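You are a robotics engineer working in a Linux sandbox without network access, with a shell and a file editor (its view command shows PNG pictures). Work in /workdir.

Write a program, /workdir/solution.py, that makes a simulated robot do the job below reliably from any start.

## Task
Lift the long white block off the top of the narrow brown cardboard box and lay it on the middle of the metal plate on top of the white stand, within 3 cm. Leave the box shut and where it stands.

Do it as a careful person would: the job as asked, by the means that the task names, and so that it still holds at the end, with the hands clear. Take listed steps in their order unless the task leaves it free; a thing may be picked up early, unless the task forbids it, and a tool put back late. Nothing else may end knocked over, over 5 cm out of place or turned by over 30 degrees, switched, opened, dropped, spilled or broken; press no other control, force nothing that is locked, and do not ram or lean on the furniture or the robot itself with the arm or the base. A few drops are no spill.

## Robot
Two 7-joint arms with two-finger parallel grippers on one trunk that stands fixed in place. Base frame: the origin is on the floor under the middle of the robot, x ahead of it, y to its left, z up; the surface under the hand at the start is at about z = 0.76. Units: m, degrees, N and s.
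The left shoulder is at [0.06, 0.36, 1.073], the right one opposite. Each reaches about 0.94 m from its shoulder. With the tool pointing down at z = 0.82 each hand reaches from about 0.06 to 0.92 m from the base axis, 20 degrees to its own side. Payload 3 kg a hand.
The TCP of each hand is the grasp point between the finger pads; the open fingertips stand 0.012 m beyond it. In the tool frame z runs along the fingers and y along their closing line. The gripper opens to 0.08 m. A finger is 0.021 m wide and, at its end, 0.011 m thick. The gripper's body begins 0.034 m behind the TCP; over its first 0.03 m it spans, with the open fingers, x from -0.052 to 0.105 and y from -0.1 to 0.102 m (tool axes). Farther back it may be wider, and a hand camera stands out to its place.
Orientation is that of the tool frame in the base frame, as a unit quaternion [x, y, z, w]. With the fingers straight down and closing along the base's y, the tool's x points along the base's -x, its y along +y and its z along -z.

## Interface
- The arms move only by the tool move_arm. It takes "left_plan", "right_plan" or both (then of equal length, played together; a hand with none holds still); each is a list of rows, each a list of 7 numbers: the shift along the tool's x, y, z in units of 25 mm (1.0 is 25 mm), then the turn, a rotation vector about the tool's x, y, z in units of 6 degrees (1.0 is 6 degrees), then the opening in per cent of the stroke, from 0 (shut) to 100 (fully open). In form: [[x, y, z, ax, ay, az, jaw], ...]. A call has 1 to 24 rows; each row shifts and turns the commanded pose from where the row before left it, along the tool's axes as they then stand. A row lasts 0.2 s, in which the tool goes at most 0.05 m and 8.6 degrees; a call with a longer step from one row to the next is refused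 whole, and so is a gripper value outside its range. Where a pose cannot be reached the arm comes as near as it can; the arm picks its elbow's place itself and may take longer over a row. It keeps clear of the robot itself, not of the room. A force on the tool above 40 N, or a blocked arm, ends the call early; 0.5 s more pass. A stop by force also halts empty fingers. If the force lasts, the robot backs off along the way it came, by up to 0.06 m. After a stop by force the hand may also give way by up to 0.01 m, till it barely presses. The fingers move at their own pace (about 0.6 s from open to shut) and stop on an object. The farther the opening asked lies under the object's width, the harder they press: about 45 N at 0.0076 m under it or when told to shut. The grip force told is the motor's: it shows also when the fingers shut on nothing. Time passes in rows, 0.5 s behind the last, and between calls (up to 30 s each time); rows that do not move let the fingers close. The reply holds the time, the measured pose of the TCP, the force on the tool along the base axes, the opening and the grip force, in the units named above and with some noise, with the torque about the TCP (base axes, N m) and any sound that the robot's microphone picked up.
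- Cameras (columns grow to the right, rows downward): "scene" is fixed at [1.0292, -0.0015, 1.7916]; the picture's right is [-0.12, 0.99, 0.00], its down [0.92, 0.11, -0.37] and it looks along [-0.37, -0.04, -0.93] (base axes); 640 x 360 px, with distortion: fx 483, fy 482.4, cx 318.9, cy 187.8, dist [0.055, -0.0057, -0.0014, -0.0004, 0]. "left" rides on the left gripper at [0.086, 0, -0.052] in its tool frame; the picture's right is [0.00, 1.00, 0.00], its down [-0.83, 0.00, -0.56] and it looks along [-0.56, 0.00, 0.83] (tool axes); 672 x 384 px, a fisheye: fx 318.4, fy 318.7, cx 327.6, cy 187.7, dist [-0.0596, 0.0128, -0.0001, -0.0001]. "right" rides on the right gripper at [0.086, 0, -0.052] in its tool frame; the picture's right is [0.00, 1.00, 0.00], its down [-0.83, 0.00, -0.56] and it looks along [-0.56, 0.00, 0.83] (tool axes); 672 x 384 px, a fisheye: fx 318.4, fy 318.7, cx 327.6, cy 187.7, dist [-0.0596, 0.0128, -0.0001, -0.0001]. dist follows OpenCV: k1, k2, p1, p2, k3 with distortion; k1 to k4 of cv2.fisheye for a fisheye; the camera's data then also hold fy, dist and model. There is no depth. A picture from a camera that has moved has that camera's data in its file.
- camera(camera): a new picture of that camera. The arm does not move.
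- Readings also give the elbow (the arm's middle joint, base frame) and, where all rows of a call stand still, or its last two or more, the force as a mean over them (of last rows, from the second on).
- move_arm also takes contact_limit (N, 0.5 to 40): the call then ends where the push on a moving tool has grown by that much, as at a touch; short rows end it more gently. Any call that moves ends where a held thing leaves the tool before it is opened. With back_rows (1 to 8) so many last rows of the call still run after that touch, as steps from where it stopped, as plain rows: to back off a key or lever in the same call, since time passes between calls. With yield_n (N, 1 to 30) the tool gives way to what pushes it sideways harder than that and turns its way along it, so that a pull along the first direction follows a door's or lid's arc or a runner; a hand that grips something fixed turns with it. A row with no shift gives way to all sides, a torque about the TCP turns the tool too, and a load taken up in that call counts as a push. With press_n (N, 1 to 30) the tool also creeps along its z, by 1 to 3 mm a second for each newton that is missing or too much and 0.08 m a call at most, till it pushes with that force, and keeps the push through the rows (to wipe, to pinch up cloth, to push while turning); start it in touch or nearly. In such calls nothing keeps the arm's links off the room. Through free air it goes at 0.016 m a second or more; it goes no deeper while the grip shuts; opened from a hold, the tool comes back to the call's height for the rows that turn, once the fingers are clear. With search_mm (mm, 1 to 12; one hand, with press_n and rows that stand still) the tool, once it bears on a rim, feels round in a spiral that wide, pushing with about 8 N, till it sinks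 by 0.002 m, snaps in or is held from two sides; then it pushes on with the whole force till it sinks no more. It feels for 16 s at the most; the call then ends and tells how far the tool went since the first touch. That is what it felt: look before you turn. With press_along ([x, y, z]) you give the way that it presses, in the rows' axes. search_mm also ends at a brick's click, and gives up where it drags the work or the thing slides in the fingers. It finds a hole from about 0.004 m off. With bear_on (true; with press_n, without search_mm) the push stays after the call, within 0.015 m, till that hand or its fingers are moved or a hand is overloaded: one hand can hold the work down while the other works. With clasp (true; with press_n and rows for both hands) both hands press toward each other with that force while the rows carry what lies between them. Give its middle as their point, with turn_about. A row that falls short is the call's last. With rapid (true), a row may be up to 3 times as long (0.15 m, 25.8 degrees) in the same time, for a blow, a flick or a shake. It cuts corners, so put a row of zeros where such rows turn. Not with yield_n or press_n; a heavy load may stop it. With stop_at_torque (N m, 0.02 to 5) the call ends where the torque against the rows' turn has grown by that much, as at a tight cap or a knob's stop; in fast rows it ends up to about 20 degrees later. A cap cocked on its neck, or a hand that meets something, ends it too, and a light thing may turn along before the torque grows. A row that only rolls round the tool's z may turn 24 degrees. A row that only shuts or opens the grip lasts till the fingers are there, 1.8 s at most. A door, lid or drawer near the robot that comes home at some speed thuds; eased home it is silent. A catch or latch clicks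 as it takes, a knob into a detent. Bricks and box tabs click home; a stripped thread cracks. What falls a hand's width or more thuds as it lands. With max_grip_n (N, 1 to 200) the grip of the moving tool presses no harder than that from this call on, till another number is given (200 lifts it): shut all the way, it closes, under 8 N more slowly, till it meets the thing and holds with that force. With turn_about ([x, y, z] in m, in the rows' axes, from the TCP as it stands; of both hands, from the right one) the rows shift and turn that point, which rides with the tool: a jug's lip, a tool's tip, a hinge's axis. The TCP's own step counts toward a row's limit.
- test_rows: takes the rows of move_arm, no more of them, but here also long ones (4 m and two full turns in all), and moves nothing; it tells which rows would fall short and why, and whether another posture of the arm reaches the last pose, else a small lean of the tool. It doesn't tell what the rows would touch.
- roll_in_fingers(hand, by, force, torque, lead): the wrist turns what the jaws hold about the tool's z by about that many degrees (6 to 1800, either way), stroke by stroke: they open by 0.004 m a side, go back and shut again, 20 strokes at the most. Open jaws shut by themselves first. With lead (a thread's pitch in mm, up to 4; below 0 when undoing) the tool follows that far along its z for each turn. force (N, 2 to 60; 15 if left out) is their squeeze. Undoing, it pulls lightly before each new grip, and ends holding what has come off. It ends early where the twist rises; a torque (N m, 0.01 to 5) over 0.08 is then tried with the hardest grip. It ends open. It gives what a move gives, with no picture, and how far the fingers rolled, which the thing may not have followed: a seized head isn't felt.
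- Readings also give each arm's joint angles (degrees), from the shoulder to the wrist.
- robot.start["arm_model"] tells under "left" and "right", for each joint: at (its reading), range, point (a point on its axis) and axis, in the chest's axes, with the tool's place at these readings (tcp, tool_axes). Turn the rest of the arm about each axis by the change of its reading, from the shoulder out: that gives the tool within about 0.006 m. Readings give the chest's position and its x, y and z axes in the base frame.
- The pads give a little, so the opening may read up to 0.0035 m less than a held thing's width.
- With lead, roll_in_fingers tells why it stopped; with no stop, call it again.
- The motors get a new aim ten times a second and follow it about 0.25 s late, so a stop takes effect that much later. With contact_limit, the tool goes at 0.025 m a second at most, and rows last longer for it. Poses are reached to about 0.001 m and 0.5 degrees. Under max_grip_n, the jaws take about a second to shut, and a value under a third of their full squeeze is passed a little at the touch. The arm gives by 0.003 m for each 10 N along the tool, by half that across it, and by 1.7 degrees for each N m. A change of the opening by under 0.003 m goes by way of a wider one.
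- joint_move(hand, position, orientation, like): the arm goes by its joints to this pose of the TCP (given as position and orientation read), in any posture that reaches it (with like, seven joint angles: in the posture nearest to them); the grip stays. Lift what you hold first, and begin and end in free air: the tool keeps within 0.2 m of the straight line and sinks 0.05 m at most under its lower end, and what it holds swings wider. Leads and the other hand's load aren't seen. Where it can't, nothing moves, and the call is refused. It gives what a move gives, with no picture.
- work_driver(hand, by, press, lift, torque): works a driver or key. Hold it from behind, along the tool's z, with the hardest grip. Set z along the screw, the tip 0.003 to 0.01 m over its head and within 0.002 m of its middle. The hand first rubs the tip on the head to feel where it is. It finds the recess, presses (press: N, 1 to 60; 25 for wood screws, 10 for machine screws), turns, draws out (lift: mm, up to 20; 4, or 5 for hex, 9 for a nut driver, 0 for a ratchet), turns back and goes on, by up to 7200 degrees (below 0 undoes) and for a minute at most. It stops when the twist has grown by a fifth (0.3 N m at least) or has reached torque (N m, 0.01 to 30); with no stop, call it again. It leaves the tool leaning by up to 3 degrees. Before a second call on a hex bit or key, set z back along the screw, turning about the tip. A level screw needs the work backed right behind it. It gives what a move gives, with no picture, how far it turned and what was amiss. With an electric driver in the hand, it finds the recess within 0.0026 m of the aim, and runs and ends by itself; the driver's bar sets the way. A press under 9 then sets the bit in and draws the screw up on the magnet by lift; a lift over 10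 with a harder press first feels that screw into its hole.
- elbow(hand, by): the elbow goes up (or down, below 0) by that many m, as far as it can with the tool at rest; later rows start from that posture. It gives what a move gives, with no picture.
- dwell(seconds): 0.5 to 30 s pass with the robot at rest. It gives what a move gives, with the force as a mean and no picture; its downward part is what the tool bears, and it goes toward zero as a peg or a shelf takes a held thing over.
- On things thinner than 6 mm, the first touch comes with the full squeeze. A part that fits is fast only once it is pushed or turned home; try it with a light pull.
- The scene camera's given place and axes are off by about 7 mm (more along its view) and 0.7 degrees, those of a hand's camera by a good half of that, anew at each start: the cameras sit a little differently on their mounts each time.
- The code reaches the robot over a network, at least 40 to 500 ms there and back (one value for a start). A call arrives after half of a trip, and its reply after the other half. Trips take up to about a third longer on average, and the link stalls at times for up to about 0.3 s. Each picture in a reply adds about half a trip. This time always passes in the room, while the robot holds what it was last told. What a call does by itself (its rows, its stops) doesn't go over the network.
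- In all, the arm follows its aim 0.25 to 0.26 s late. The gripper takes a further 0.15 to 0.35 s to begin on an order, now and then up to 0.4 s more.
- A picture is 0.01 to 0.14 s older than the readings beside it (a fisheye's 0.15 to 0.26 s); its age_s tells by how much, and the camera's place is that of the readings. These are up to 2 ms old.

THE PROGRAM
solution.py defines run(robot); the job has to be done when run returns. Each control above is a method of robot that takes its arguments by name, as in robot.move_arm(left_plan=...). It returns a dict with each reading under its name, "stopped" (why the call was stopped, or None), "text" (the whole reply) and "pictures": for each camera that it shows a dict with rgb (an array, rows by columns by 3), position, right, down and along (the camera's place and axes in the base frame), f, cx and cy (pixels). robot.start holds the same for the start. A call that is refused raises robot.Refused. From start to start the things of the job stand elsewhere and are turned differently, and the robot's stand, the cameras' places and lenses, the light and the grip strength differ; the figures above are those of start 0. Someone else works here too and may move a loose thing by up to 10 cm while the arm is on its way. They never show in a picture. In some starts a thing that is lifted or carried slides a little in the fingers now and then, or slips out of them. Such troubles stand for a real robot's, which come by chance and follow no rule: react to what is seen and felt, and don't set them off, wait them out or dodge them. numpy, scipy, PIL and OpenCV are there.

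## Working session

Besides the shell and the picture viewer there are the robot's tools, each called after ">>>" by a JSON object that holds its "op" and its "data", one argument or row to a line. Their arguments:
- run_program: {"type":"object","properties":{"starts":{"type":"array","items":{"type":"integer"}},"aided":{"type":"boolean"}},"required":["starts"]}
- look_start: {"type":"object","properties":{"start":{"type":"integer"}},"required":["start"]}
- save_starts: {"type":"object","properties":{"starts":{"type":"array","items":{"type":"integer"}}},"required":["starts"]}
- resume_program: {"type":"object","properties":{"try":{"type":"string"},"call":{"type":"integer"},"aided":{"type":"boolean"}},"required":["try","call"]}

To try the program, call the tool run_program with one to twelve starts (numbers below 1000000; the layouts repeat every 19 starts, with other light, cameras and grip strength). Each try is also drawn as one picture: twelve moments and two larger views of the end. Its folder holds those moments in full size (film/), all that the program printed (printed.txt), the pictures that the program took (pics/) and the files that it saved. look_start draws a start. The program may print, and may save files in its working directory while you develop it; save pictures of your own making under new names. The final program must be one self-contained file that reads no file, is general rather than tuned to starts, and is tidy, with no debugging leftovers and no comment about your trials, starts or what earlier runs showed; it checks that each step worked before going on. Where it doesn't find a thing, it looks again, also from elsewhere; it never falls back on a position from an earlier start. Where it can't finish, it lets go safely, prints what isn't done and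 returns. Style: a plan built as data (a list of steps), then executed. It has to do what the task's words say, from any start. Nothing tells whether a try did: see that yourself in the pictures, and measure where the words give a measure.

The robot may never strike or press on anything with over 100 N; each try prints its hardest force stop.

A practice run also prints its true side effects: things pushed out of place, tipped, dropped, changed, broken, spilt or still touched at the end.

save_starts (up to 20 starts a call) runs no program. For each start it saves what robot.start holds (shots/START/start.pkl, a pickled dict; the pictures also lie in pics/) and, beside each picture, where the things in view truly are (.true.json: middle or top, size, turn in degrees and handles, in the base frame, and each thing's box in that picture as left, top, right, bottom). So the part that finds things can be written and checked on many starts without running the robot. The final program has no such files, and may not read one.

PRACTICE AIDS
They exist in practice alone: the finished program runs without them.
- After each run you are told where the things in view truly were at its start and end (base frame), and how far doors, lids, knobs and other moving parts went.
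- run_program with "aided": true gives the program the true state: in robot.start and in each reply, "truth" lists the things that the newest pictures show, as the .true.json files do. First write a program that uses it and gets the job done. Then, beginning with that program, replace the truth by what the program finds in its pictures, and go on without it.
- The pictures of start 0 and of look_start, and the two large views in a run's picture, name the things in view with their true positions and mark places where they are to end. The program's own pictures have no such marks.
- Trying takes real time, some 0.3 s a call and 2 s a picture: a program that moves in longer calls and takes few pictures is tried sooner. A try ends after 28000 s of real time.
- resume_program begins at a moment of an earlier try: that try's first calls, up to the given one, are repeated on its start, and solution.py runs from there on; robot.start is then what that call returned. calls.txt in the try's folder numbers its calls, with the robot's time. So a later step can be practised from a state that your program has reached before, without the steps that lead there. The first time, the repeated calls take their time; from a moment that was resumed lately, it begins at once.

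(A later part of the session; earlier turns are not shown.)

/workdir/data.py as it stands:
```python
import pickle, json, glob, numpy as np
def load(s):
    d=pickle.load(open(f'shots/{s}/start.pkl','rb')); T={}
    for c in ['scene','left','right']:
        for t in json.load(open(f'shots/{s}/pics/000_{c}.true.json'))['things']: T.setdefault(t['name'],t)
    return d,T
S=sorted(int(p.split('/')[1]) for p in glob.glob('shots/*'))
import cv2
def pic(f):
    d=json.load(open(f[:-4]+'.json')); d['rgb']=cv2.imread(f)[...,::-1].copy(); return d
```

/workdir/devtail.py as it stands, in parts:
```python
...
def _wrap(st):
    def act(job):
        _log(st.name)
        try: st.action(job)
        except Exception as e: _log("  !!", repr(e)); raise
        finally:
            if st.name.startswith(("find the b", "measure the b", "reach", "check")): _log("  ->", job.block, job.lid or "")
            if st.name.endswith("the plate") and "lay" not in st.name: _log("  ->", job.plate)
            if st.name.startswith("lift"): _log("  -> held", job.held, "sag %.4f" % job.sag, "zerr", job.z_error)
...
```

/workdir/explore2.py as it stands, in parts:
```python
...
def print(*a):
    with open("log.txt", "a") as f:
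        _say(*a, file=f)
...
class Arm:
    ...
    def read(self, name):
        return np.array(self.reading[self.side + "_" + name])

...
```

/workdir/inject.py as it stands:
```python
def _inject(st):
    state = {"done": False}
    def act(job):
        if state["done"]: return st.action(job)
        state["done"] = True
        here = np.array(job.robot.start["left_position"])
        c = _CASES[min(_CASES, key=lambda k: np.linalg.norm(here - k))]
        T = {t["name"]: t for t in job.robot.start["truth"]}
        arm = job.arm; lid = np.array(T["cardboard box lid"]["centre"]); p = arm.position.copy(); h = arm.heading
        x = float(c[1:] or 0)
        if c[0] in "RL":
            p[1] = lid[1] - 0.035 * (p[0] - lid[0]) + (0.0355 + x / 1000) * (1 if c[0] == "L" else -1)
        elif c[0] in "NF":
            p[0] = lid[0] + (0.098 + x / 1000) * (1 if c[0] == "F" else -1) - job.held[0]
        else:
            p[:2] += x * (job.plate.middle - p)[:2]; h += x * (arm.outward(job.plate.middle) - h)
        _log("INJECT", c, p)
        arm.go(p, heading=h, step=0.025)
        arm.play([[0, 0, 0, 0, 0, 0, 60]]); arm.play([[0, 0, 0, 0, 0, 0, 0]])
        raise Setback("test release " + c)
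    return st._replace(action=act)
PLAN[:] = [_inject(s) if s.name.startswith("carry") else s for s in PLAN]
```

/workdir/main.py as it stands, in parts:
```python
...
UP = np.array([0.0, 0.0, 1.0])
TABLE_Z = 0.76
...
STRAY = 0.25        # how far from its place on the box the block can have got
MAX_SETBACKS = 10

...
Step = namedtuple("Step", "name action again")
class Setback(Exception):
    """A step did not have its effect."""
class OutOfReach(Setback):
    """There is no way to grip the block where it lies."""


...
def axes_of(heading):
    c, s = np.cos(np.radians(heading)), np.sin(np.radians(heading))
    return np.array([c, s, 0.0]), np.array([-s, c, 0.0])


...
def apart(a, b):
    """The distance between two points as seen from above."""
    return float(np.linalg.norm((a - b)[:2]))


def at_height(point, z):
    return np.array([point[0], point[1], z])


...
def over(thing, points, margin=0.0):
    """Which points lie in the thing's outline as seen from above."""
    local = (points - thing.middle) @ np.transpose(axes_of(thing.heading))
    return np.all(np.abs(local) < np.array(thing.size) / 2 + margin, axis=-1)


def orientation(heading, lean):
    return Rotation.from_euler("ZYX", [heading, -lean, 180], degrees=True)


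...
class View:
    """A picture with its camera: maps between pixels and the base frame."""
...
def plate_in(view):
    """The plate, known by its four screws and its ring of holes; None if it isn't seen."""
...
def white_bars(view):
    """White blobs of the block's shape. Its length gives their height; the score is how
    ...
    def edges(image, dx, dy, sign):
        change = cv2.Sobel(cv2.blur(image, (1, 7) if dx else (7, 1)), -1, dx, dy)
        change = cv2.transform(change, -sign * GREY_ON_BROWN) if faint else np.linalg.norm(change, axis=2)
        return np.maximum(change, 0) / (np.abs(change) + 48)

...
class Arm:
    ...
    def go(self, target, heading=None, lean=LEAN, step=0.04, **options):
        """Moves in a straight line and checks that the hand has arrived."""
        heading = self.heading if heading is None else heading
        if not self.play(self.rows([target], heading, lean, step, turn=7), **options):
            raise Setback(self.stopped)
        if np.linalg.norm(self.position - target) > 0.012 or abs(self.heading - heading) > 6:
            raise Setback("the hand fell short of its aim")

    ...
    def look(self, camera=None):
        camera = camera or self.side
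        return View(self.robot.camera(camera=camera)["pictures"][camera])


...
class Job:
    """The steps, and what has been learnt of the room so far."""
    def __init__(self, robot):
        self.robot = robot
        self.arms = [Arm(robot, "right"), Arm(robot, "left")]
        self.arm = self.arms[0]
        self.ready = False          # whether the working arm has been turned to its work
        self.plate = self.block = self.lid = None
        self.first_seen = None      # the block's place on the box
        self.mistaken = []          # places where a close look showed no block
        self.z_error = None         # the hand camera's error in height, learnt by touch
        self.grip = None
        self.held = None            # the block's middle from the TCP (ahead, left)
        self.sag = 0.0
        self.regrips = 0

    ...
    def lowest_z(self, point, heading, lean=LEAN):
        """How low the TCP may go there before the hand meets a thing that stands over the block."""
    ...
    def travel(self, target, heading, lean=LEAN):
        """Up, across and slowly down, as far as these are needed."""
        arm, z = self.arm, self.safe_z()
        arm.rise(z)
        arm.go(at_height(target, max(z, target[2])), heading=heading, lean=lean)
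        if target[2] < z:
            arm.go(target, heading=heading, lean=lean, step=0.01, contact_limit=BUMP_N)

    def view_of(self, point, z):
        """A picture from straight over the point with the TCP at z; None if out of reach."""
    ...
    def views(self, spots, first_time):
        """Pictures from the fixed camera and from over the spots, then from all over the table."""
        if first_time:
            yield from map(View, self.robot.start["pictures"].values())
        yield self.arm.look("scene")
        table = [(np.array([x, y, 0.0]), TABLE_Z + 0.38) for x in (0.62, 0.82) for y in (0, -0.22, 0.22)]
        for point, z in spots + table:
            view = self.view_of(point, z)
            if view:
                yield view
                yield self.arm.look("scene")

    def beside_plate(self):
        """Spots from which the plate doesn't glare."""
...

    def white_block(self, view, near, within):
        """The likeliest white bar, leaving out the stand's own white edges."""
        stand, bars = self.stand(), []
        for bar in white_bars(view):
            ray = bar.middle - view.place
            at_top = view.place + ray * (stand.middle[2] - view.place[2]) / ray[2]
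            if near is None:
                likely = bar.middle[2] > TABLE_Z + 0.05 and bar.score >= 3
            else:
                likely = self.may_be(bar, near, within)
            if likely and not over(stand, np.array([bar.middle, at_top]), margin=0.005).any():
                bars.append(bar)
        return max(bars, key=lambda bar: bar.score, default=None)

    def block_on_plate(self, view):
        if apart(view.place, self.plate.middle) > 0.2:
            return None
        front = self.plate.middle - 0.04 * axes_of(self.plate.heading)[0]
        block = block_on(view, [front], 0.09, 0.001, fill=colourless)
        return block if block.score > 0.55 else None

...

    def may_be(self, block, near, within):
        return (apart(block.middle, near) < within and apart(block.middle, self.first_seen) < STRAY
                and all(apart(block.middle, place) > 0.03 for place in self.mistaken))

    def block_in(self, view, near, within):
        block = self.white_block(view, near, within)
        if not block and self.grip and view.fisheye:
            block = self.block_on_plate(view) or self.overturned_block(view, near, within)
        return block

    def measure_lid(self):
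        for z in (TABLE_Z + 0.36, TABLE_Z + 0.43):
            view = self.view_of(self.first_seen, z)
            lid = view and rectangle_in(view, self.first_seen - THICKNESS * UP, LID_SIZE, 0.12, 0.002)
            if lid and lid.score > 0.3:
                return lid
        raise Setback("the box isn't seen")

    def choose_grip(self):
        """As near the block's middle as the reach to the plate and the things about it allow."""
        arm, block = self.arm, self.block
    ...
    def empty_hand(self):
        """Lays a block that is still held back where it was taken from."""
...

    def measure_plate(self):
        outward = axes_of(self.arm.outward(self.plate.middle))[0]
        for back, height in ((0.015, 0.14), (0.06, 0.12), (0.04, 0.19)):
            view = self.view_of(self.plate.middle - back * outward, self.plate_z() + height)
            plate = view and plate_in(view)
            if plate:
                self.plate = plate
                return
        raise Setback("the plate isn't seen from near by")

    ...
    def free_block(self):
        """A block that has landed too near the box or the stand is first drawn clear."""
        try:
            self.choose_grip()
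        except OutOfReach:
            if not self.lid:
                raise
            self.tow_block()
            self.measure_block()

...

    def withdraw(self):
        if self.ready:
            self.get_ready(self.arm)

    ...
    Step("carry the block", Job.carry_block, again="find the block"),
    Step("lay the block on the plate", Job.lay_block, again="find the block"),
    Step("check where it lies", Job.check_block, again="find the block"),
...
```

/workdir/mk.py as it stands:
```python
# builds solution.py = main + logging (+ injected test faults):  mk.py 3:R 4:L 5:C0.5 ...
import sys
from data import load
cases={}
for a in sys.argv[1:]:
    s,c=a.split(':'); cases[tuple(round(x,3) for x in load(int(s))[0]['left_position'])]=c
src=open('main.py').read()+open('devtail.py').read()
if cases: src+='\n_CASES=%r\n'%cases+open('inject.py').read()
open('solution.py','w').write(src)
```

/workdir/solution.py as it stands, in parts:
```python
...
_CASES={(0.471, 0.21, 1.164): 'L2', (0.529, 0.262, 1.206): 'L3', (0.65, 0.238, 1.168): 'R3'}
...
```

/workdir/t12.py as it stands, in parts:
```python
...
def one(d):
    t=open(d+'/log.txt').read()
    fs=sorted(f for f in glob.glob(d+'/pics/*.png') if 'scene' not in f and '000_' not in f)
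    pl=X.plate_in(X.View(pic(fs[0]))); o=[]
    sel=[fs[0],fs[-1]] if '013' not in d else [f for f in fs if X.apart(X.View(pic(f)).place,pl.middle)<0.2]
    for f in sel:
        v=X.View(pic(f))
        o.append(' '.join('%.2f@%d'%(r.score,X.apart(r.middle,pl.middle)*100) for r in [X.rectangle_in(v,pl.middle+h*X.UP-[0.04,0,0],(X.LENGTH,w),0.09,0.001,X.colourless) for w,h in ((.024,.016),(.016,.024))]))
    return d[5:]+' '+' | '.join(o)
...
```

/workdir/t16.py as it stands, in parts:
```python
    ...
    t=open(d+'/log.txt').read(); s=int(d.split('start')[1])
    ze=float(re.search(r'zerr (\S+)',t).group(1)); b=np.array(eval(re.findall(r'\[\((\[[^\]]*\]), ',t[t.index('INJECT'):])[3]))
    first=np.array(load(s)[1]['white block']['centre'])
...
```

>>> {"op": "run_program", "data": {
  "starts": [2,0,7],
  "aided": true
}}

```text
start 2: the program ran to its end; ended at 149 s after 79 calls; force stops 0; side effects: none; picture: runs/020_start2/film.png
truly, at the start (base frame, m): white block middle [0.618, 0.079, 0.883]; mounting plate top [0.9, -0.14, 0.928], turned -90.0 degrees; cardboard box lid middle [0.661, 0.055, 0.874], turned to -0.0 degrees (shut 0.0, open 150.0); flat usb plug middle [0.516, 0.356, 0.764], turned -5.0 degrees; cardboard box middle [0.657, 0.055, 0.816], turned -93.0 degrees; usb lead middle [0.666, 0.204, 0.764]; data plug middle [0.612, 0.356, 0.764], turned 30.0 degrees; yellow sticky flag middle [0.599, -0.169, 0.779], turned 178.0 degrees; yellow sticky flag middle [0.535, -0.152, 0.777], turned 85.0 degrees
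truly, at the end (base frame, m): white block middle [0.895, -0.138, 0.94]; mounting plate top [0.9, -0.14, 0.928], turned -90.0 degrees; yellow sticky flag middle [0.599, -0.169, 0.779], turned 178.0 degrees; yellow sticky flag middle [0.535, -0.152, 0.777], turned 85.0 degrees; black board middle [0.634, -0.176, 0.768], turned -92.0 degrees; cardboard box lid middle [0.661, 0.055, 0.874], turned to -0.0 degrees (shut 0.0, open 150.0); yellow sticky flag middle [0.574, -0.418, 0.76], turned 138.0 degrees; control box power switch middle [0.802, -0.186, 0.796], turned to 9.0 degrees (shut -9.0, open 9.0); clear button middle [0.802, -0.162, 0.796], slid to -0.0 (shut 0.0, open 0.002); home button middle [0.802, -0.14, 0.797], slid to -0.0 (shut 0.0, open 0.002); self test button middle [0.802, -0.116, 0.798], slid to -0.0 (shut 0.0, open 0.002)
truly, parts that move: cardboard box lid turns from 0 (shut) to 150 (open) degrees: -0 at the start, -0 to -0 on the way, -0 at the end; self test button slides from 0 (shut) to 2 (open) mm: -0 at the start, -0 to -0 on the way, -0 at the end; home button slides from 0 (shut) to 2 (open) mm: -0 at the start, -0 to -0 on the way, -0 at the end; clear button slides from 0 (shut) to 2 (open) mm: -0 at the start, -0 to -0 on the way, -0 at the end; control box power switch turns from -9 (shut) to 9 (open) degrees: 9 at the start, 9 to 9 on the way, 9 at the end; jog button slides from 0 (shut) to 3 (open) mm: -0 at the start, -0 to -0 on the way, -0 at the end; red stop knob slides from 0 (shut) to 7 (open) mm: 0 at the start, 0 to 0 on the way, 0 at the end
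Could not carry the block: test release L2.
The block lies 0.5 cm from the plate's middle.
Done.

start 0: the program ran to its end; ended at 161 s after 86 calls; force stops 0; side effects: none; picture: runs/020_start0/film.png
truly, at the start (base frame, m): white block middle [0.705, 0.092, 0.883]; mounting plate top [0.9, -0.09, 0.928], turned -90.0 degrees; cardboard box lid middle [0.661, 0.105, 0.874], turned to -0.0 degrees (shut 0.0, open 150.0); yellow sticky flag middle [0.535, -0.102, 0.777], turned 85.0 degrees; yellow sticky flag middle [0.599, -0.119, 0.779], turned 178.0 degrees; black board middle [0.634, -0.127, 0.768], turned -92.0 degrees; cardboard box middle [0.657, 0.105, 0.816], turned -93.0 degrees
truly, at the end (base frame, m): white block middle [0.895, -0.092, 0.936]; mounting plate top [0.9, -0.09, 0.928], turned -90.0 degrees; yellow sticky flag middle [0.599, -0.119, 0.779], turned 178.0 degrees; yellow sticky flag middle [0.535, -0.102, 0.777], turned 85.0 degrees; black board middle [0.634, -0.127, 0.768], turned -92.0 degrees; yellow sticky flag middle [0.574, -0.368, 0.76], turned 138.0 degrees; small screwdriver middle [0.613, -0.444, 0.767], turned -53.0 degrees; control box power switch middle [0.802, -0.137, 0.796], turned to 9.0 degrees (shut -9.0, open 9.0); clear button middle [0.802, -0.112, 0.796], slid to -0.0 (shut 0.0, open 0.002)
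truly, parts that move: cardboard box lid turns from 0 (shut) to 150 (open) degrees: -0 at the start, -0 to -0 on the way, -0 at the end; home button slides from 0 (shut) to 2 (open) mm: -0 at the start, -0 to -0 on the way, -0 at the end; control box power switch turns from -9 (shut) to 9 (open) degrees: 9 at the start, 9 to 9 on the way, 9 at the end; self test button slides from 0 (shut) to 2 (open) mm: -0 at the start, -0 to -0 on the way, -0 at the end; clear button slides from 0 (shut) to 2 (open) mm: -0 at the start, -0 to -0 on the way, -0 at the end; jog button slides from 0 (shut) to 3 (open) mm: -0 at the start, -0 to -0 on the way, -0 at the end; red stop knob slides from 0 (shut) to 7 (open) mm: 0 at the start, 0 to 0 on the way, 0 at the end
Could not carry the block: test release L3.
The block lies 0.4 cm from the plate's middle.
Done.

start 7: the program ran to its end; ended at 145 s after 78 calls; force stops 0; side effects: none; picture: runs/020_start7/film.png
truly, at the start (base frame, m): white block middle [0.706, 0.034, 0.883]; mounting plate top [0.9, -0.14, 0.928], turned -90.0 degrees; cardboard box lid middle [0.661, 0.055, 0.874], turned to -0.0 degrees (shut 0.0, open 150.0); yellow sticky flag middle [0.599, -0.169, 0.779], turned 178.0 degrees; yellow sticky flag middle [0.535, -0.152, 0.777], turned 85.0 degrees; black board middle [0.634, -0.177, 0.768], turned -92.0 degrees; cardboard box middle [0.657, 0.055, 0.816], turned -93.0 degrees; usb lead middle [0.666, 0.204, 0.764]; yellow sticky flag middle [0.574, -0.418, 0.76], turned 138.0 degrees; data plug middle [0.612, 0.355, 0.764], turned 30.0 degrees; red stop knob middle [0.742, 0.47, 0.819], slid to 0.0 (shut 0.0, open 0.007); data lead middle [0.767, 0.142, 0.766];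 jog button middle [0.68, 0.47, 0.803], slid to -0.0 (shut 0.0, open 0.003); small screwdriver middle [0.613, -0.494, 0.767], turned -53.0 degrees; flat usb plug middle [0.516, 0.356, 0.764], turned -5.0 degrees
truly, at the end (base frame, m): white block middle [0.898, -0.137, 0.936]; mounting plate top [0.9, -0.14, 0.928], turned -90.0 degrees; yellow sticky flag middle [0.599, -0.169, 0.779], turned 178.0 degrees; yellow sticky flag middle [0.535, -0.152, 0.777], turned 85.0 degrees; black board middle [0.634, -0.177, 0.768], turned -92.0 degrees; cardboard box lid middle [0.661, 0.055, 0.874], turned to -0.0 degrees (shut 0.0, open 150.0); yellow sticky flag middle [0.574, -0.418, 0.76], turned 138.0 degrees; control box power switch middle [0.802, -0.187, 0.796], turned to 9.0 degrees (shut -9.0, open 9.0); clear button middle [0.802, -0.162, 0.796], slid to -0.0 (shut 0.0, open 0.002); home button middle [0.802, -0.14, 0.797], slid to -0.0 (shut 0.0, open 0.002); self test button middle [0.802, -0.116, 0.798], slid to -0.0 (shut 0.0, open 0.002)
truly, parts that move: cardboard box lid turns from 0 (shut) to 150 (open) degrees: -0 at the start, -0 to -0 on the way, -0 at the end; red stop knob slides from 0 (shut) to 7 (open) mm: 0 at the start, 0 to 0 on the way, 0 at the end; jog button slides from 0 (shut) to 3 (open) mm: -0 at the start, -0 to -0 on the way, -0 at the end; control box power switch turns from -9 (shut) to 9 (open) degrees: 9 at the start, 9 to 9 on the way, 9 at the end; self test button slides from 0 (shut) to 2 (open) mm: -0 at the start, -0 to -0 on the way, -0 at the end; home button slides from 0 (shut) to 2 (open) mm: -0 at the start, -0 to -0 on the way, -0 at the end; clear button slides from 0 (shut) to 2 (open) mm: -0 at the start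, -0 to -0 on the way, -0 at the end
Could not carry the block: test release R3.
The block lies 0.3 cm from the plate's middle.
Done.
```

```bash
cd /workdir; cat > t17.py <<'E'
import re,os
import main as X
from data import *
n=0; res=[]
for f in sorted(glob.glob('runs/*/log.txt')):
    t=open(f).read(); d=os.path.dirname(f); s=int(d.split('start')[1])
    if 'grip the block' not in t: continue
    P=np.array([eval(x) for x in re.findall(r'\[\((\[[^\]]*\]), ',t[:t.index('grip the block')])]); n+=1
    if len(P) and np.ptp(P,axis=0).max()>0.003: print('moved',d,P[0],P[-1])
    if 'withdraw' in t and 'Done' in open(d+'/printed.txt').read():
        fs=[p for p in sorted(glob.glob(d+'/pics/*.png')) if 'scene' not in p]
        v=X.View(pic(fs[-1])); p=X.plate_in(v); true=np.array(load(s)[1]['mounting plate']['centre'] if 'mounting plate' in load(s)[1] else [0,0,0])
        m=re.findall(r'middle=array\((\[[^\]]*\])\), heading=\S+ size=\(0.18',t)[-1]
        res.append('%s %s'%(d[5:].replace('start',''),'none' if p is None else '%.1f %s'%(p.score,((p.middle-eval(m))*1000).round())))
print(n); print('; '.join(res))
E
python3 t17.py
```

```text
Traceback (most recent call last):
  File "/workdir/t17.py", line 12, in <module>
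    v=X.View(pic(fs[-1])); p=X.plate_in(v); true=np.array(load(s)[1]['mounting plate']['centre'] if 'mounting plate' in load(s)[1] else [0,0,0])
                                                          ~~~~~~~~~~~~~~~~~~~~~~~~~~~~^^^^^^^^^^
KeyError: 'centre'
```

```bash
cd /workdir; sed -i 's/; true=np.array.*$//' t17.py; python3 t17.py
```

```text
57
010_10 6.4 [0. 1. 2.]; 010_11 6.1 [-0. -3. -5.]; 010_3 5.6 [-1.  0.  2.]; 010_4 6.5 [ 0.  2. -1.]; 011_15 6.4 [-0. -1.  1.]; 011_16 6.6 [-1.  1.  0.]; 011_17 6.3 [-0.  3.  1.]; 011_18 6.3 [-0.  2. -1.]; 011_19 6.4 [0. 2. 1.]; 011_20 6.6 [-1.  1.  3.]; 011_21 6.7 [1. 1. 2.]; 011_22 5.6 [-2.  2.  2.]; 011_23 6.5 [ 1.  1. -1.]; 011_24 6.4 [-1.  0. -2.]; 011_25 6.8 [-1. -0.  1.]; 011_26 6.5 [-2.  2. -1.]; 012_27 6.7 [-3. -0.  0.]; 012_28 6.6 [-1. -1. -4.]; 012_29 6.2 [-1.  2. -0.]; 012_30 6.6 [-3. -1.  0.]; 012_31 6.6 [-1. -2. -2.]; 012_32 6.6 [-2.  1.  1.]; 012_33 6.4 [ 0.  2. -2.]; 012_34 none; 012_35 5.6 [-2.  2. -5.]; 012_36 6.5 [-1.  0. -7.]; 012_37 none; 012_38 6.5 [-1.  2.  0.]; 013_13 6.6 [-1.  3. -1.]; 016_4 6.6 [0. 2. 0.]; 017_14 6.6 [-0.  2.  1.]; 017_16 7.6 [-1.  1.  0.]; 018_10 6.3 [-0.  1. -0.]; 018_13 6.6 [-1.  2. -1.]; 019_10 6.4 [-1.  2. -0.]; 019_22 none; 019_35 6.5 [-0.  0.  1.]; 019_4 6.5 [-1.  2.  0.]; 020_0 none; 020_2 none; 020_7 6.5 [-1.  0. -1.]
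```

```bash
cd /workdir; python3 - <<'E'
s=open('main.py').read()
def rep(a,b,n=1):
    global s
    assert s.count(a)==n,(a,s.count(a))
    s=s.replace(a,b)
def between(a,b,new):
    global s
    i=s.index(a); j=s.index(b,i)
    s=s[:i]+new+s[j:]
rep('''def orientation(heading, lean):''','''def raised(block):
    """Whether it lies up on the box or the stand rather than down on the table or the board."""
    return block.middle[2] > TABLE_Z + 0.06


def orientation(heading, lean):''')
between('    def white_block(','    def block_on_plate(','''    def may_be(self, block, near, within):
        """Whether that can be the block: it is near the point or, as yet untouched, on the box."""
        if any(apart(block.middle, place) < 0.03 for place in self.mistaken):
            return False
        if not self.grip and raised(block) and block.score >= 3:
            return True
        return near is not None and apart(block.middle, near) < within and apart(block.middle, self.origin) < STRAY

    def white_block(self, view, near, within):
        """The likeliest white bar, leaving out the stand's own white edges."""
        stand, bars = self.stand(), []
        for bar in white_bars(view):
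            ray = bar.middle - view.place
            at_top = view.place + ray * (stand.middle[2] - view.place[2]) / ray[2]
            on_stand = over(stand, np.array([bar.middle, at_top]), margin=0.005).any()
            if self.may_be(bar, near, within) and not on_stand:
                bars.append(bar)
        return max(bars, key=lambda bar: bar.score, default=None)

''')
between('''    def may_be(self, block, near, within):
        return (apart''','    def block_in(','')
s=s.replace('first_seen','origin')
rep("        self.origin = None      # the block's place on the box","        self.origin = None          # the block's place on the box")
rep('''                if block.middle[2] < self.origin[2] - 0.055:
''','''                if not raised(block):
''')
rep('''            if not self.lid:
                raise
''','''            if raised(self.block):
                raise
''')
rep('''    def measure_plate(self):
''','''    def measure_plate(self):
        self.empty_hand()
''')
rep('''            view = self.view_of(point, z)
            block = view and self.block_on_plate(view)
''','''            view = self.view_of(point, z)
            if not view:
                continue
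            self.plate = plate_in(view) or self.plate
            block = self.block_on_plate(view)
''')
rep('''Job.lay_block, again="find the block")''','''Job.lay_block, again="measure the plate")''')
rep("MAX_SETBACKS = 10","MAX_SETBACKS = 12")
open('main.py','w').write(s)
E
cat > t18.py <<'E'
import main as X
from data import *
class R:
    def __init__(s,d): s.start=d
bad=0; zs=[]
for s in S:
    d,T=load(s); d=dict(d); d.setdefault('stopped',None)
    j=X.Job(R(d)); vs=[X.View(p) for p in d['pictures'].values()]
    j.plate=next((p for p in map(X.plate_in,vs) if p),None)
    if not j.plate: print(s,'no plate'); continue
    b=next((b for b in (j.block_in(v,None,X.STRAY) for v in vs) if b),None)
    if not b: print(s,'no block', 'white block' in T); continue
    e=b.middle-T['white block']['centre']; zs.append(e)
print(len(zs),np.min(zs,0).round(3),np.max(zs,0).round(3))
E
python3 t18.py; sed -n 1,50p main.py
```

```text
59 [-0.022 -0.016 -0.001] [0.017 0.013 0.046]
"""Lift the white block off the cardboard box and lay it on the middle of the stand's plate.

The plate is near the end of the arm's reach, so the hand leans forward with its camera on
top, where it looks straight down. The block is soft and is held lightly; only its top face
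is white. If it slips out, it is looked for and picked up again from where it has landed.
Lengths are in m and angles in degrees; a heading is a direction in the floor's plane.
"""
from collections import namedtuple
from itertools import product

import cv2
import numpy as np
from scipy.spatial import cKDTree
from scipy.spatial.transform import Rotation

UP = np.array([0.0, 0.0, 1.0])
TABLE_Z = 0.76

# The shapes of the things. The plate's marks are given from its middle, as x + iy.
LENGTH, WIDTH, THICKNESS = 0.117, 0.024, 0.016
LID_SIZE = (0.196, 0.071)
BOARD_THICKNESS = 0.017
STAND_SIZE, STAND_AHEAD = (0.30, 0.25), 0.053
SCREWS = [0.060 + 0.058j, -0.051 - 0.058j, 0.060 - 0.058j, -0.051 + 0.058j]
HOLES = [0.0096 + 0.0305 * np.exp(1j * np.radians(a)) for a in range(30, 360, 60)]
GREY_ON_BROWN = np.array([[0.0, 0.5, 1.3]])  # the weights of red, green and blue that show it best

# The robot.
LEAN = 33.0         # of the fingers from the vertical
TOW_LEANS = (50.0, 42.0, 35.0)  # with these the fingertips get to the foot of a wall
REACH = 0.898       # from the shoulder to the TCP at that lean, with a little to spare
TIP_DROP = 0.0158   # from the TCP down to the fingers' lowest edge at that lean
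AJAR, OPEN = 68, 100
GRIP_N, TOUCH_N, PRESS_N, BUMP_N = 8, 2.5, 4, 8

GOOD_ENOUGH, ALLOWED = 0.018, 0.03
STRAY = 0.25        # how far from its place on the box the block can have got
MAX_SETBACKS = 12

Seen = namedtuple("Seen", "middle heading size score")  # a level rectangle: a thing's top
Grip = namedtuple("Grip", "point heading")
Step = namedtuple("Step", "name action again")


class Setback(Exception):
    """A step did not have its effect."""


class OutOfReach(Setback):
    """There is no way to grip the block where it lies."""
```

```bash
cd /workdir; sed -n '395,830p' main.py; awk 'length>120' main.py | wc -l
```

```text
    def __init__(self, robot):
        self.robot = robot
        self.arms = [Arm(robot, "right"), Arm(robot, "left")]
        self.ready = False          # whether the working arm has been turned to its work
        self.plate = self.block = self.lid = None
        self.origin = None          # the block's place on the box
        self.mistaken = []          # places where a close look showed no block
        self.z_error = None         # the hand camera's error in height, learnt by touch
        self.grip = None
        self.held = None            # the block's middle from the TCP (ahead, left)
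        self.sag = 0.0
        self.regrips = 0

    # What is known of the room.

    def plate_z(self):
        return self.plate.middle[2] - (self.z_error or 0.0)

    def stand(self):
        middle = self.plate.middle + STAND_AHEAD * axes_of(self.plate.heading)[0]
        return Seen(middle, self.plate.heading, STAND_SIZE, self.plate.score)

    def on_plate(self):
        return over(self.plate, self.block.middle) and self.block.middle[2] > self.plate.middle[2]

    def safe_z(self):
        """A height at which the empty hand passes over everything."""
        return self.plate_z() + 0.08 if self.plate else TABLE_Z + 0.36

    def lowest_z(self, point, heading, lean=LEAN):
        """How low the TCP may go there before the hand meets a thing that stands over the block."""
        hand = orientation(heading, lean).apply(HAND_POINTS)
        z = TABLE_Z
        for thing in (self.stand(), self.lid):
            if thing and thing.middle[2] > self.block.middle[2]:
                inside = over(thing, point + hand, margin=0.01)
                if inside.any():
                    z = max(z, thing.middle[2] + 0.006 - hand[inside, 2].min())
        return z

    # Getting about and looking.

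    def get_ready(self, arm, heading=0):
        """Takes the other hand aside and turns this one, upright and near the trunk."""
        if self.ready:
            self.arm.rise(self.safe_z())
            self.arm.go(self.arm.home, lean=0)
        if not self.ready or arm is not self.arm:
            idle = self.arms[arm is self.arms[0]]
            idle.go(idle.aside, heading=0 if self.ready else None, lean=0)
        self.arm, self.ready = arm, True
        arm.go(arm.home, heading=heading, lean=0)

    def travel(self, target, heading, lean=LEAN):
        """Up, across and slowly down, as far as these are needed."""
        arm, z = self.arm, self.safe_z()
        arm.rise(z)
        arm.go(at_height(target, max(z, target[2])), heading=heading, lean=lean)
        if target[2] < z:
            arm.go(target, heading=heading, lean=lean, step=0.01, contact_limit=BUMP_N)

    def view_of(self, point, z):
        """A picture from straight over the point with the TCP at z; None if out of reach."""
        if not self.ready:
            self.get_ready(self.arm)
        heading = self.arm.outward(point)
        target = at_height(point, z) - 0.05 * axes_of(heading)[0]
        if not self.arm.can_reach([target], heading):
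            return None
        self.travel(target, heading)
        return self.arm.look()

    def views(self, spots, first_time):
        """Pictures from the fixed camera and from over the spots, then from all over the table."""
        if first_time:
            yield from map(View, self.robot.start["pictures"].values())
        yield self.arm.look("scene")
        table = [(np.array([x, y, 0.0]), TABLE_Z + 0.38) for x in (0.62, 0.82) for y in (0, -0.22, 0.22)]
        for point, z in spots + table:
            view = self.view_of(point, z)
            if view:
                yield view
                yield self.arm.look("scene")

    def beside_plate(self):
        """Spots from which the plate doesn't glare."""
        u, v = axes_of(self.arm.outward(self.plate.middle))
        return [(self.plate.middle - 0.04 * u + side * 0.13 * v, self.plate_z() + 0.13)
                for side in (self.arm.sign, -self.arm.sign)]

    def may_be(self, block, near, within):
        """Whether that can be the block: it is near the point or, as yet untouched, on the box."""
        if any(apart(block.middle, place) < 0.03 for place in self.mistaken):
            return False
        if not self.grip and raised(block) and block.score >= 3:
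            return True
        return near is not None and apart(block.middle, near) < within and apart(block.middle, self.origin) < STRAY

    def white_block(self, view, near, within):
        """The likeliest white bar, leaving out the stand's own white edges."""
        stand, bars = self.stand(), []
        for bar in white_bars(view):
            ray = bar.middle - view.place
            at_top = view.place + ray * (stand.middle[2] - view.place[2]) / ray[2]
            on_stand = over(stand, np.array([bar.middle, at_top]), margin=0.005).any()
            if self.may_be(bar, near, within) and not on_stand:
                bars.append(bar)
        return max(bars, key=lambda bar: bar.score, default=None)

    def block_on_plate(self, view):
        if apart(view.place, self.plate.middle) > 0.2:
            return None
        front = self.plate.middle - 0.04 * axes_of(self.plate.heading)[0]
        block = block_on(view, [front], 0.09, 0.001, fill=colourless)
        return block if block.score > 0.55 else None

    def overturned_block(self, view, near, within):
        """The block with a dark face up: it is darker than the box, but lighter than the
        table and the board."""
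        block = block_on(view, [self.origin - THICKNESS * UP], 0.12, 0.002, fill=dark_grey)
        if block.score > 0.7:
            return block
        table = at_height(view.place, TABLE_Z + (self.z_error or 0.0))
        block = block_on(view, [table, table + BOARD_THICKNESS * UP], 0.2, 0.002, fill=dark_grey, faint=True)
        return block if block.score > 0.29 and self.may_be(block, near, within) else None

    def block_in(self, view, near, within):
        block = self.white_block(view, near, within)
        if not block and self.grip and view.fisheye:
            block = self.block_on_plate(view) or self.overturned_block(view, near, within)
        return block

    def measure_lid(self):
        for z in (TABLE_Z + 0.36, TABLE_Z + 0.43):
            view = self.view_of(self.origin, z)
            lid = view and rectangle_in(view, self.origin - THICKNESS * UP, LID_SIZE, 0.12, 0.002)
            if lid and lid.score > 0.3:
                return lid
        raise Setback("the box isn't seen")

    def choose_grip(self):
        """As near the block's middle as the reach to the plate and the things about it allow."""
        arm, block = self.arm, self.block
        outward = arm.outward(block.middle)
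        headings = [h for h in block.heading % 180 + 180 * np.arange(-3, 3) if -70 < (h - outward) * arm.sign < 290]
        headings.sort(key=lambda h: abs(wrapped(h - outward)) + 0.2 * abs(h - arm.heading))
        least = float(np.clip(apart(arm.shoulder, self.plate.middle) - REACH, 0, 0.045))
        for heading in headings:
            for back in np.linspace(least, 0.046, 5):
                point = block.middle - back * axes_of(heading)[0]
                if (self.lowest_z(point, heading) < point[2]
                        and arm.can_reach([at_height(point, self.safe_z()), point], heading)):
                    return Grip(point, heading)
        raise OutOfReach("the hand can't get at the block where it lies")

    def choose_tow(self, goal):
        """Where and at what lean the shut fingertips can press on the block's half that is
        nearer to the goal."""
        arm, block = self.arm, self.block
        along = axes_of(block.heading)[0]
        along *= np.sign(along @ (goal - block.middle))
        for out, ahead, lean in product((0.002, 0.007), (0.02, 0.033, 0.046), TOW_LEANS):
            point = block.middle + ahead * along - out * axes_of(arm.heading)[0] + (TIP_DROP - 0.003) * UP
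            path = [at_height(point, self.safe_z()), point, at_height(goal, point[2])]
            if self.lowest_z(point, arm.heading, lean) < point[2] and arm.can_reach(path, arm.heading, lean):
                return point, lean
        raise Setback("not even the fingertips can get at the block")

    def tow_block(self):
        """Draws the block along under the fingertips, to beside the near end of the box. The
        hand of that side does it, facing the box's wall."""
        lid, carrier = self.lid, self.arm
        u, v = axes_of(lid.heading)
        side = 1 if (self.block.middle - lid.middle) @ v > 0 else -1
        goal = lid.middle - (LID_SIZE[0] / 2 + 0.05) * u + side * (LID_SIZE[1] / 2 + 0.055) * v
        arm = next(arm for arm in self.arms if arm.sign == side)
        self.get_ready(arm, lid.heading + 270 * side)
        point, lean = self.choose_tow(goal)
        z = point[2] - (self.z_error or 0.0)
        arm.set_jaws(0)
        self.travel(at_height(point, z + 0.03), arm.heading, lean)
        if not arm.feel_down(z - 0.02, PRESS_N):
            raise Setback("the fingertips did not land on the block")
        arm.go(at_height(goal, arm.position[2]), lean=lean, step=0.01, contact_limit=BUMP_N)
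        arm.rise(self.safe_z())
        arm.set_jaws(AJAR)
        self.get_ready(carrier)
        self.block = self.block._replace(middle=at_height(goal + 0.03 * u, self.block.middle[2]))

    def set_down(self, z):
        """Lowers the block till it rests, with the TCP at about z, and lets go of it."""
        arm = self.arm
        for force in (TOUCH_N, 1.6 * TOUCH_N, 2.4 * TOUCH_N):
            touched = arm.feel_down(z - 0.025, force)
            if not arm.holds():
                raise Setback("the block slipped out")
            if not touched:
                raise Setback("there is nothing under the block")
            if arm.position[2] < z + 0.005:
                break
        arm.set_jaws(AJAR)
        if arm.opening < 0.04:
            raise Setback("the fingers did not open")
        arm.go(arm.position + 0.04 * UP, step=0.02)

    def empty_hand(self):
        """Lays a block that is still held back where it was taken from."""
        arm = self.arm
        if arm.jaw == 0:
            arm.note(self.robot.dwell(seconds=0.5))
        if arm.holds():
            z = max(arm.position[2], self.grip.point[2] + 0.01)
            arm.go(at_height(self.grip.point, z), heading=self.grip.heading, step=0.025)
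            self.set_down(self.grip.point[2])
        if arm.jaw == 0:
            arm.set_jaws(AJAR)

    # The steps.

    def find_plate(self):
        for view in self.views([], first_time=self.plate is None):
            plate = plate_in(view)
            if plate:
                self.plate = plate
                return
        raise Setback("the plate isn't seen")

    def choose_arm(self):
        self.get_ready(min(self.arms, key=lambda arm: apart(arm.shoulder, self.plate.middle)))

    def measure_plate(self):
        self.empty_hand()
        outward = axes_of(self.arm.outward(self.plate.middle))[0]
        for back, height in ((0.015, 0.14), (0.06, 0.12), (0.04, 0.19)):
            view = self.view_of(self.plate.middle - back * outward, self.plate_z() + height)
            plate = view and plate_in(view)
            if plate:
                self.plate = plate
                return
        raise Setback("the plate isn't seen from near by")

    def find_block(self):
        self.empty_hand()
        spots = []
        if self.block:
            last = self.arm.position if self.grip else self.block.middle
            spots = [(last, self.safe_z() + 0.08), *self.beside_plate(), (self.origin, self.safe_z() + 0.08)]
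        for view in self.views(spots, first_time=self.block is None):
            block = self.block_in(view, self.origin, STRAY)
            if block:
                self.block = block
                if self.origin is None:
                    self.origin = block.middle
                return
        self.mistaken = []
        raise Setback("the block isn't seen")

    def measure_block(self):
        """Looks at the block from high over it; the box is measured if it may be in the way."""
        if self.on_plate():
            return
        for z in (self.safe_z() + 0.01, self.safe_z() + 0.09):
            view = self.view_of(self.block.middle, z)
            block = view and self.block_in(view, self.block.middle, within=0.15)
            if block:
                self.block = block
                if not raised(block):
                    self.lid = self.measure_lid()
                elif not self.on_plate():
                    self.origin = block.middle
                return
        self.mistaken.append(self.block.middle)
        raise Setback("the block isn't where it seemed to be")

    def free_block(self):
        """A block that has landed too near the box or the stand is first drawn clear."""
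        try:
            self.choose_grip()
        except OutOfReach:
            if raised(self.block):
                raise
            self.tow_block()
            self.measure_block()

    def reach_block(self):
        """Looks once more from just over the block, then sinks till the fingertips touch."""
        arm = self.arm
        for _ in range(3):
            grip = self.choose_grip()
            hover = self.block.middle - 0.028 * axes_of(grip.heading)[0] + 0.055 * UP
            hover[2] = max(hover[2], self.lowest_z(hover, grip.heading))
            arm.jaw = AJAR
            if apart(arm.position, hover) < 0.03 and abs(arm.heading - grip.heading) < 10:
                arm.go(hover, heading=grip.heading)
            else:
                self.travel(hover, grip.heading)
            block = self.block_in(arm.look(), self.block.middle, within=0.12)
            if not block and not self.grip:
                raise Setback("the block isn't there any more")
            before, self.block = self.block, block or self.block
            if apart(before.middle, self.block.middle) < 0.012:
                break
        grip = self.choose_grip()
        arm.go(at_height(grip.point, hover[2] - 0.005), heading=grip.heading)
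        top = self.block.middle[2] - (self.z_error or 0.0)
        if not arm.feel_down(top - 0.032):
            raise Setback("the fingers found nothing for the block to lie on")
        if arm.position[2] > top + (0.022 if self.z_error is None else 0.009):
            raise Setback("the hand met something over the block")
        touch = arm.position[2]
        arm.go(at_height(grip.point, touch + 0.0015))
        self.grip = Grip(arm.position, grip.heading)

    def grip_block(self):
        arm = self.arm
        arm.set_jaws(0)
        if not arm.holds():
            arm.set_jaws(AJAR)
            raise Setback("the fingers shut on no block")
        if self.z_error is None:
            self.z_error = self.block.middle[2] - (self.grip.point[2] - 0.0015 - TIP_DROP + THICKNESS)

    def lift_block(self):
        """Lifts the block over the plate's level and sees how it sits in the fingers."""
        arm, block = self.arm, self.block
        arm.go(at_height(arm.position, self.plate_z() + TIP_DROP + 0.032), step=0.02)
        if not arm.holds():
            raise Setback("the block slipped out")
        flat = block.size[1] > (WIDTH + THICKNESS) / 2
        planned = block.middle - self.grip.point
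        root = arm.position + 0.022 * axes_of(arm.heading)[0] + planned[2] * UP
        end = held_end(arm.look(), root, arm.heading, WIDTH if flat else THICKNESS)
        self.held, self.sag = np.array(axes_of(arm.heading)) @ planned, 0.0
        if end is not None:
            self.held = np.array([np.hypot(0.022 + end[0], end[2]) - LENGTH / 2, end[1]])
            self.sag = abs(end[2])
        beyond_reach = apart(arm.shoulder, self.plate.middle) - self.held[0] - REACH
        if (self.sag > 0.014 or beyond_reach > 0.012) and self.regrips < 2:
            self.regrips += 1
            raise Setback("the block has shifted in the fingers")

    def carry_block(self):
        arm = self.arm
        heading = arm.outward(self.plate.middle)
        u, v = axes_of(heading)
        back = max(self.held[0], apart(arm.shoulder, self.plate.middle) - REACH - 0.004)
        aim = self.plate.middle - back * u - self.held[1] * v
        if self.sag > 0.008:
            arm.go(arm.position + self.sag * UP, step=0.02)
        arm.go(at_height(aim, arm.position[2]), heading=heading, step=0.025)
        if not arm.holds():
            raise Setback("the block slipped out")

    def lay_block(self):
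        self.set_down(self.plate_z() + TIP_DROP + 0.0015)

    def check_block(self):
        """Measures how far from the plate's middle the block lies."""
        self.arm.jaw = OPEN
        for point, z in self.beside_plate() + [(self.plate.middle, self.plate_z() + 0.12)]:
            view = self.view_of(point, z)
            if not view:
                continue
            self.plate = plate_in(view) or self.plate
            block = self.block_on_plate(view)
            if block:
                self.block = block
                miss = apart(block.middle, self.plate.middle)
                if miss > (GOOD_ENOUGH if self.regrips < 4 else ALLOWED):
                    self.regrips += 1
                    raise Setback(f"the block lies {miss * 100:.1f} cm off the plate's middle")
                print(f"The block lies {miss * 100:.1f} cm from the plate's middle.")
                return
        raise Setback("the block isn't seen on the plate")

    def withdraw(self):
        if self.ready:
            self.get_ready(self.arm)

    def give_up(self):
        for action in (self.empty_hand, self.withdraw):
            try:
                action()
            except (Setback, self.robot.Refused) as why:
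                print(f"While clearing the hand: {why}.")


# Each step names the one to go back to if it fails.
PLAN = [
    Step("find the plate", Job.find_plate, again="find the plate"),
    Step("choose an arm", Job.choose_arm, again="choose an arm"),
    Step("measure the plate", Job.measure_plate, again="find the plate"),
    Step("find the block", Job.find_block, again="find the block"),
    Step("measure the block", Job.measure_block, again="find the block"),
    Step("make room to grip it", Job.free_block, again="choose an arm"),
    Step("reach the block", Job.reach_block, again="find the block"),
    Step("grip the block", Job.grip_block, again="find the block"),
    Step("lift the block", Job.lift_block, again="find the block"),
    Step("carry the block", Job.carry_block, again="find the block"),
    Step("lay the block on the plate", Job.lay_block, again="measure the plate"),
    Step("check where it lies", Job.check_block, again="find the block"),
    Step("withdraw", Job.withdraw, again="withdraw"),
]


def run(robot):
    job, names = Job(robot), [step.name for step in PLAN]
    at = setbacks = 0
    while at < len(PLAN):
        step = PLAN[at]
        try:
            step.action(job)
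            at += 1
        except (Setback, robot.Refused) as why:
            print(f"Could not {step.name}: {why}.")
            setbacks += 1
            if setbacks > MAX_SETBACKS:
                job.give_up()
                print("Not done: " + ", ".join(names[at:]) + ".")
                return
            at = names.index(step.again)
    print("Done.")
0
```

```bash
cd /workdir; python3 - <<'E'
s=open('main.py').read()
def rep(a,b,n=1):
    global s
    assert s.count(a)==n,(a,s.count(a))
    s=s.replace(a,b)
def between(a,b,new):
    global s
    i=s.index(a); j=s.index(b,i)
    s=s[:i]+new+s[j:]
between('    def reach_block(','        top = self.block.middle[2]','''    def hover_over_block(self):
        """Looks once more from just over the block, and follows it if it has been moved."""
        arm = self.arm
        arm.jaw = AJAR
        for _ in range(3):
            before, heading = self.block, self.choose_grip().heading
            hover = before.middle - 0.028 * axes_of(heading)[0] + 0.055 * UP
            hover[2] = max(hover[2], self.lowest_z(hover, heading))
            self.travel(hover, heading)
            block = self.block_in(arm.look(), before.middle, within=0.12)
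            if not block and self.grip:  # an overturned block may not show from so near
                return
            if not block or abs(block.middle[2] - before.middle[2]) > 0.022:
                break
            self.block = block
            if apart(before.middle, block.middle) < 0.012:
                return
        raise Setback("the block isn't there any more")

    def reach_block(self):
        """Sinks, with a finger on each side of the block, till the fingertips touch."""
        arm, grip = self.arm, self.choose_grip()
        arm.go(at_height(grip.point, arm.position[2]), heading=grip.heading)
''')
rep('''    Step("reach the block",''','''    Step("get over the block", Job.hover_over_block, again="find the block"),
    Step("reach the block",''')
between('LEAN = 33.0','GOOD_ENOUGH','''LEAN = 33.0         # of the fingers from the vertical
REACH = 0.898       # from the shoulder to the TCP at that lean, with a little to spare
TIP_DROP = 0.0158   # from the TCP down to the fingers' lowest edge at that lean
TOW_LEANS = (50.0, 42.0, 35.0)  # with these the fingertips get to the foot of a wall
AJAR, OPEN = 68, 100
GRIP_N, TOUCH_N, PRESS_N, BUMP_N = 8, 2.5, 4, 8

# The job's limits.
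''')
open('main.py','w').write(s)
s=open('inject.py').read()
s=s.replace('''        c = _CASES[min(_CASES, key=lambda k: np.linalg.norm(here - k))]
''','''        c = _CASES[min(_CASES, key=lambda k: np.linalg.norm(here - k))]
        if c[0] == "M":
            if st.name.startswith("get over"):
                job.block = job.block._replace(middle=job.block.middle + [*map(float, c[1:].split(",")), 0])
            return st.action(job)
        if st.name.startswith("get over"): return st.action(job)
''').replace('s.name.startswith("carry")','s.name.startswith(("carry", "get over"))')
open('inject.py','w').write(s)
s=open('devtail.py').read().replace('"reach", "check"','"get over", "check"'); open('devtail.py','w').write(s)
E
python3 mk.py 2:M0.09,0 1:M0.05,0 7:M-0.09,0 8:M0.03,0.0 9:M0,0.07 11:M-0.04,-0.05 && python3 -c "import solution"
```

```text
(no output)
```

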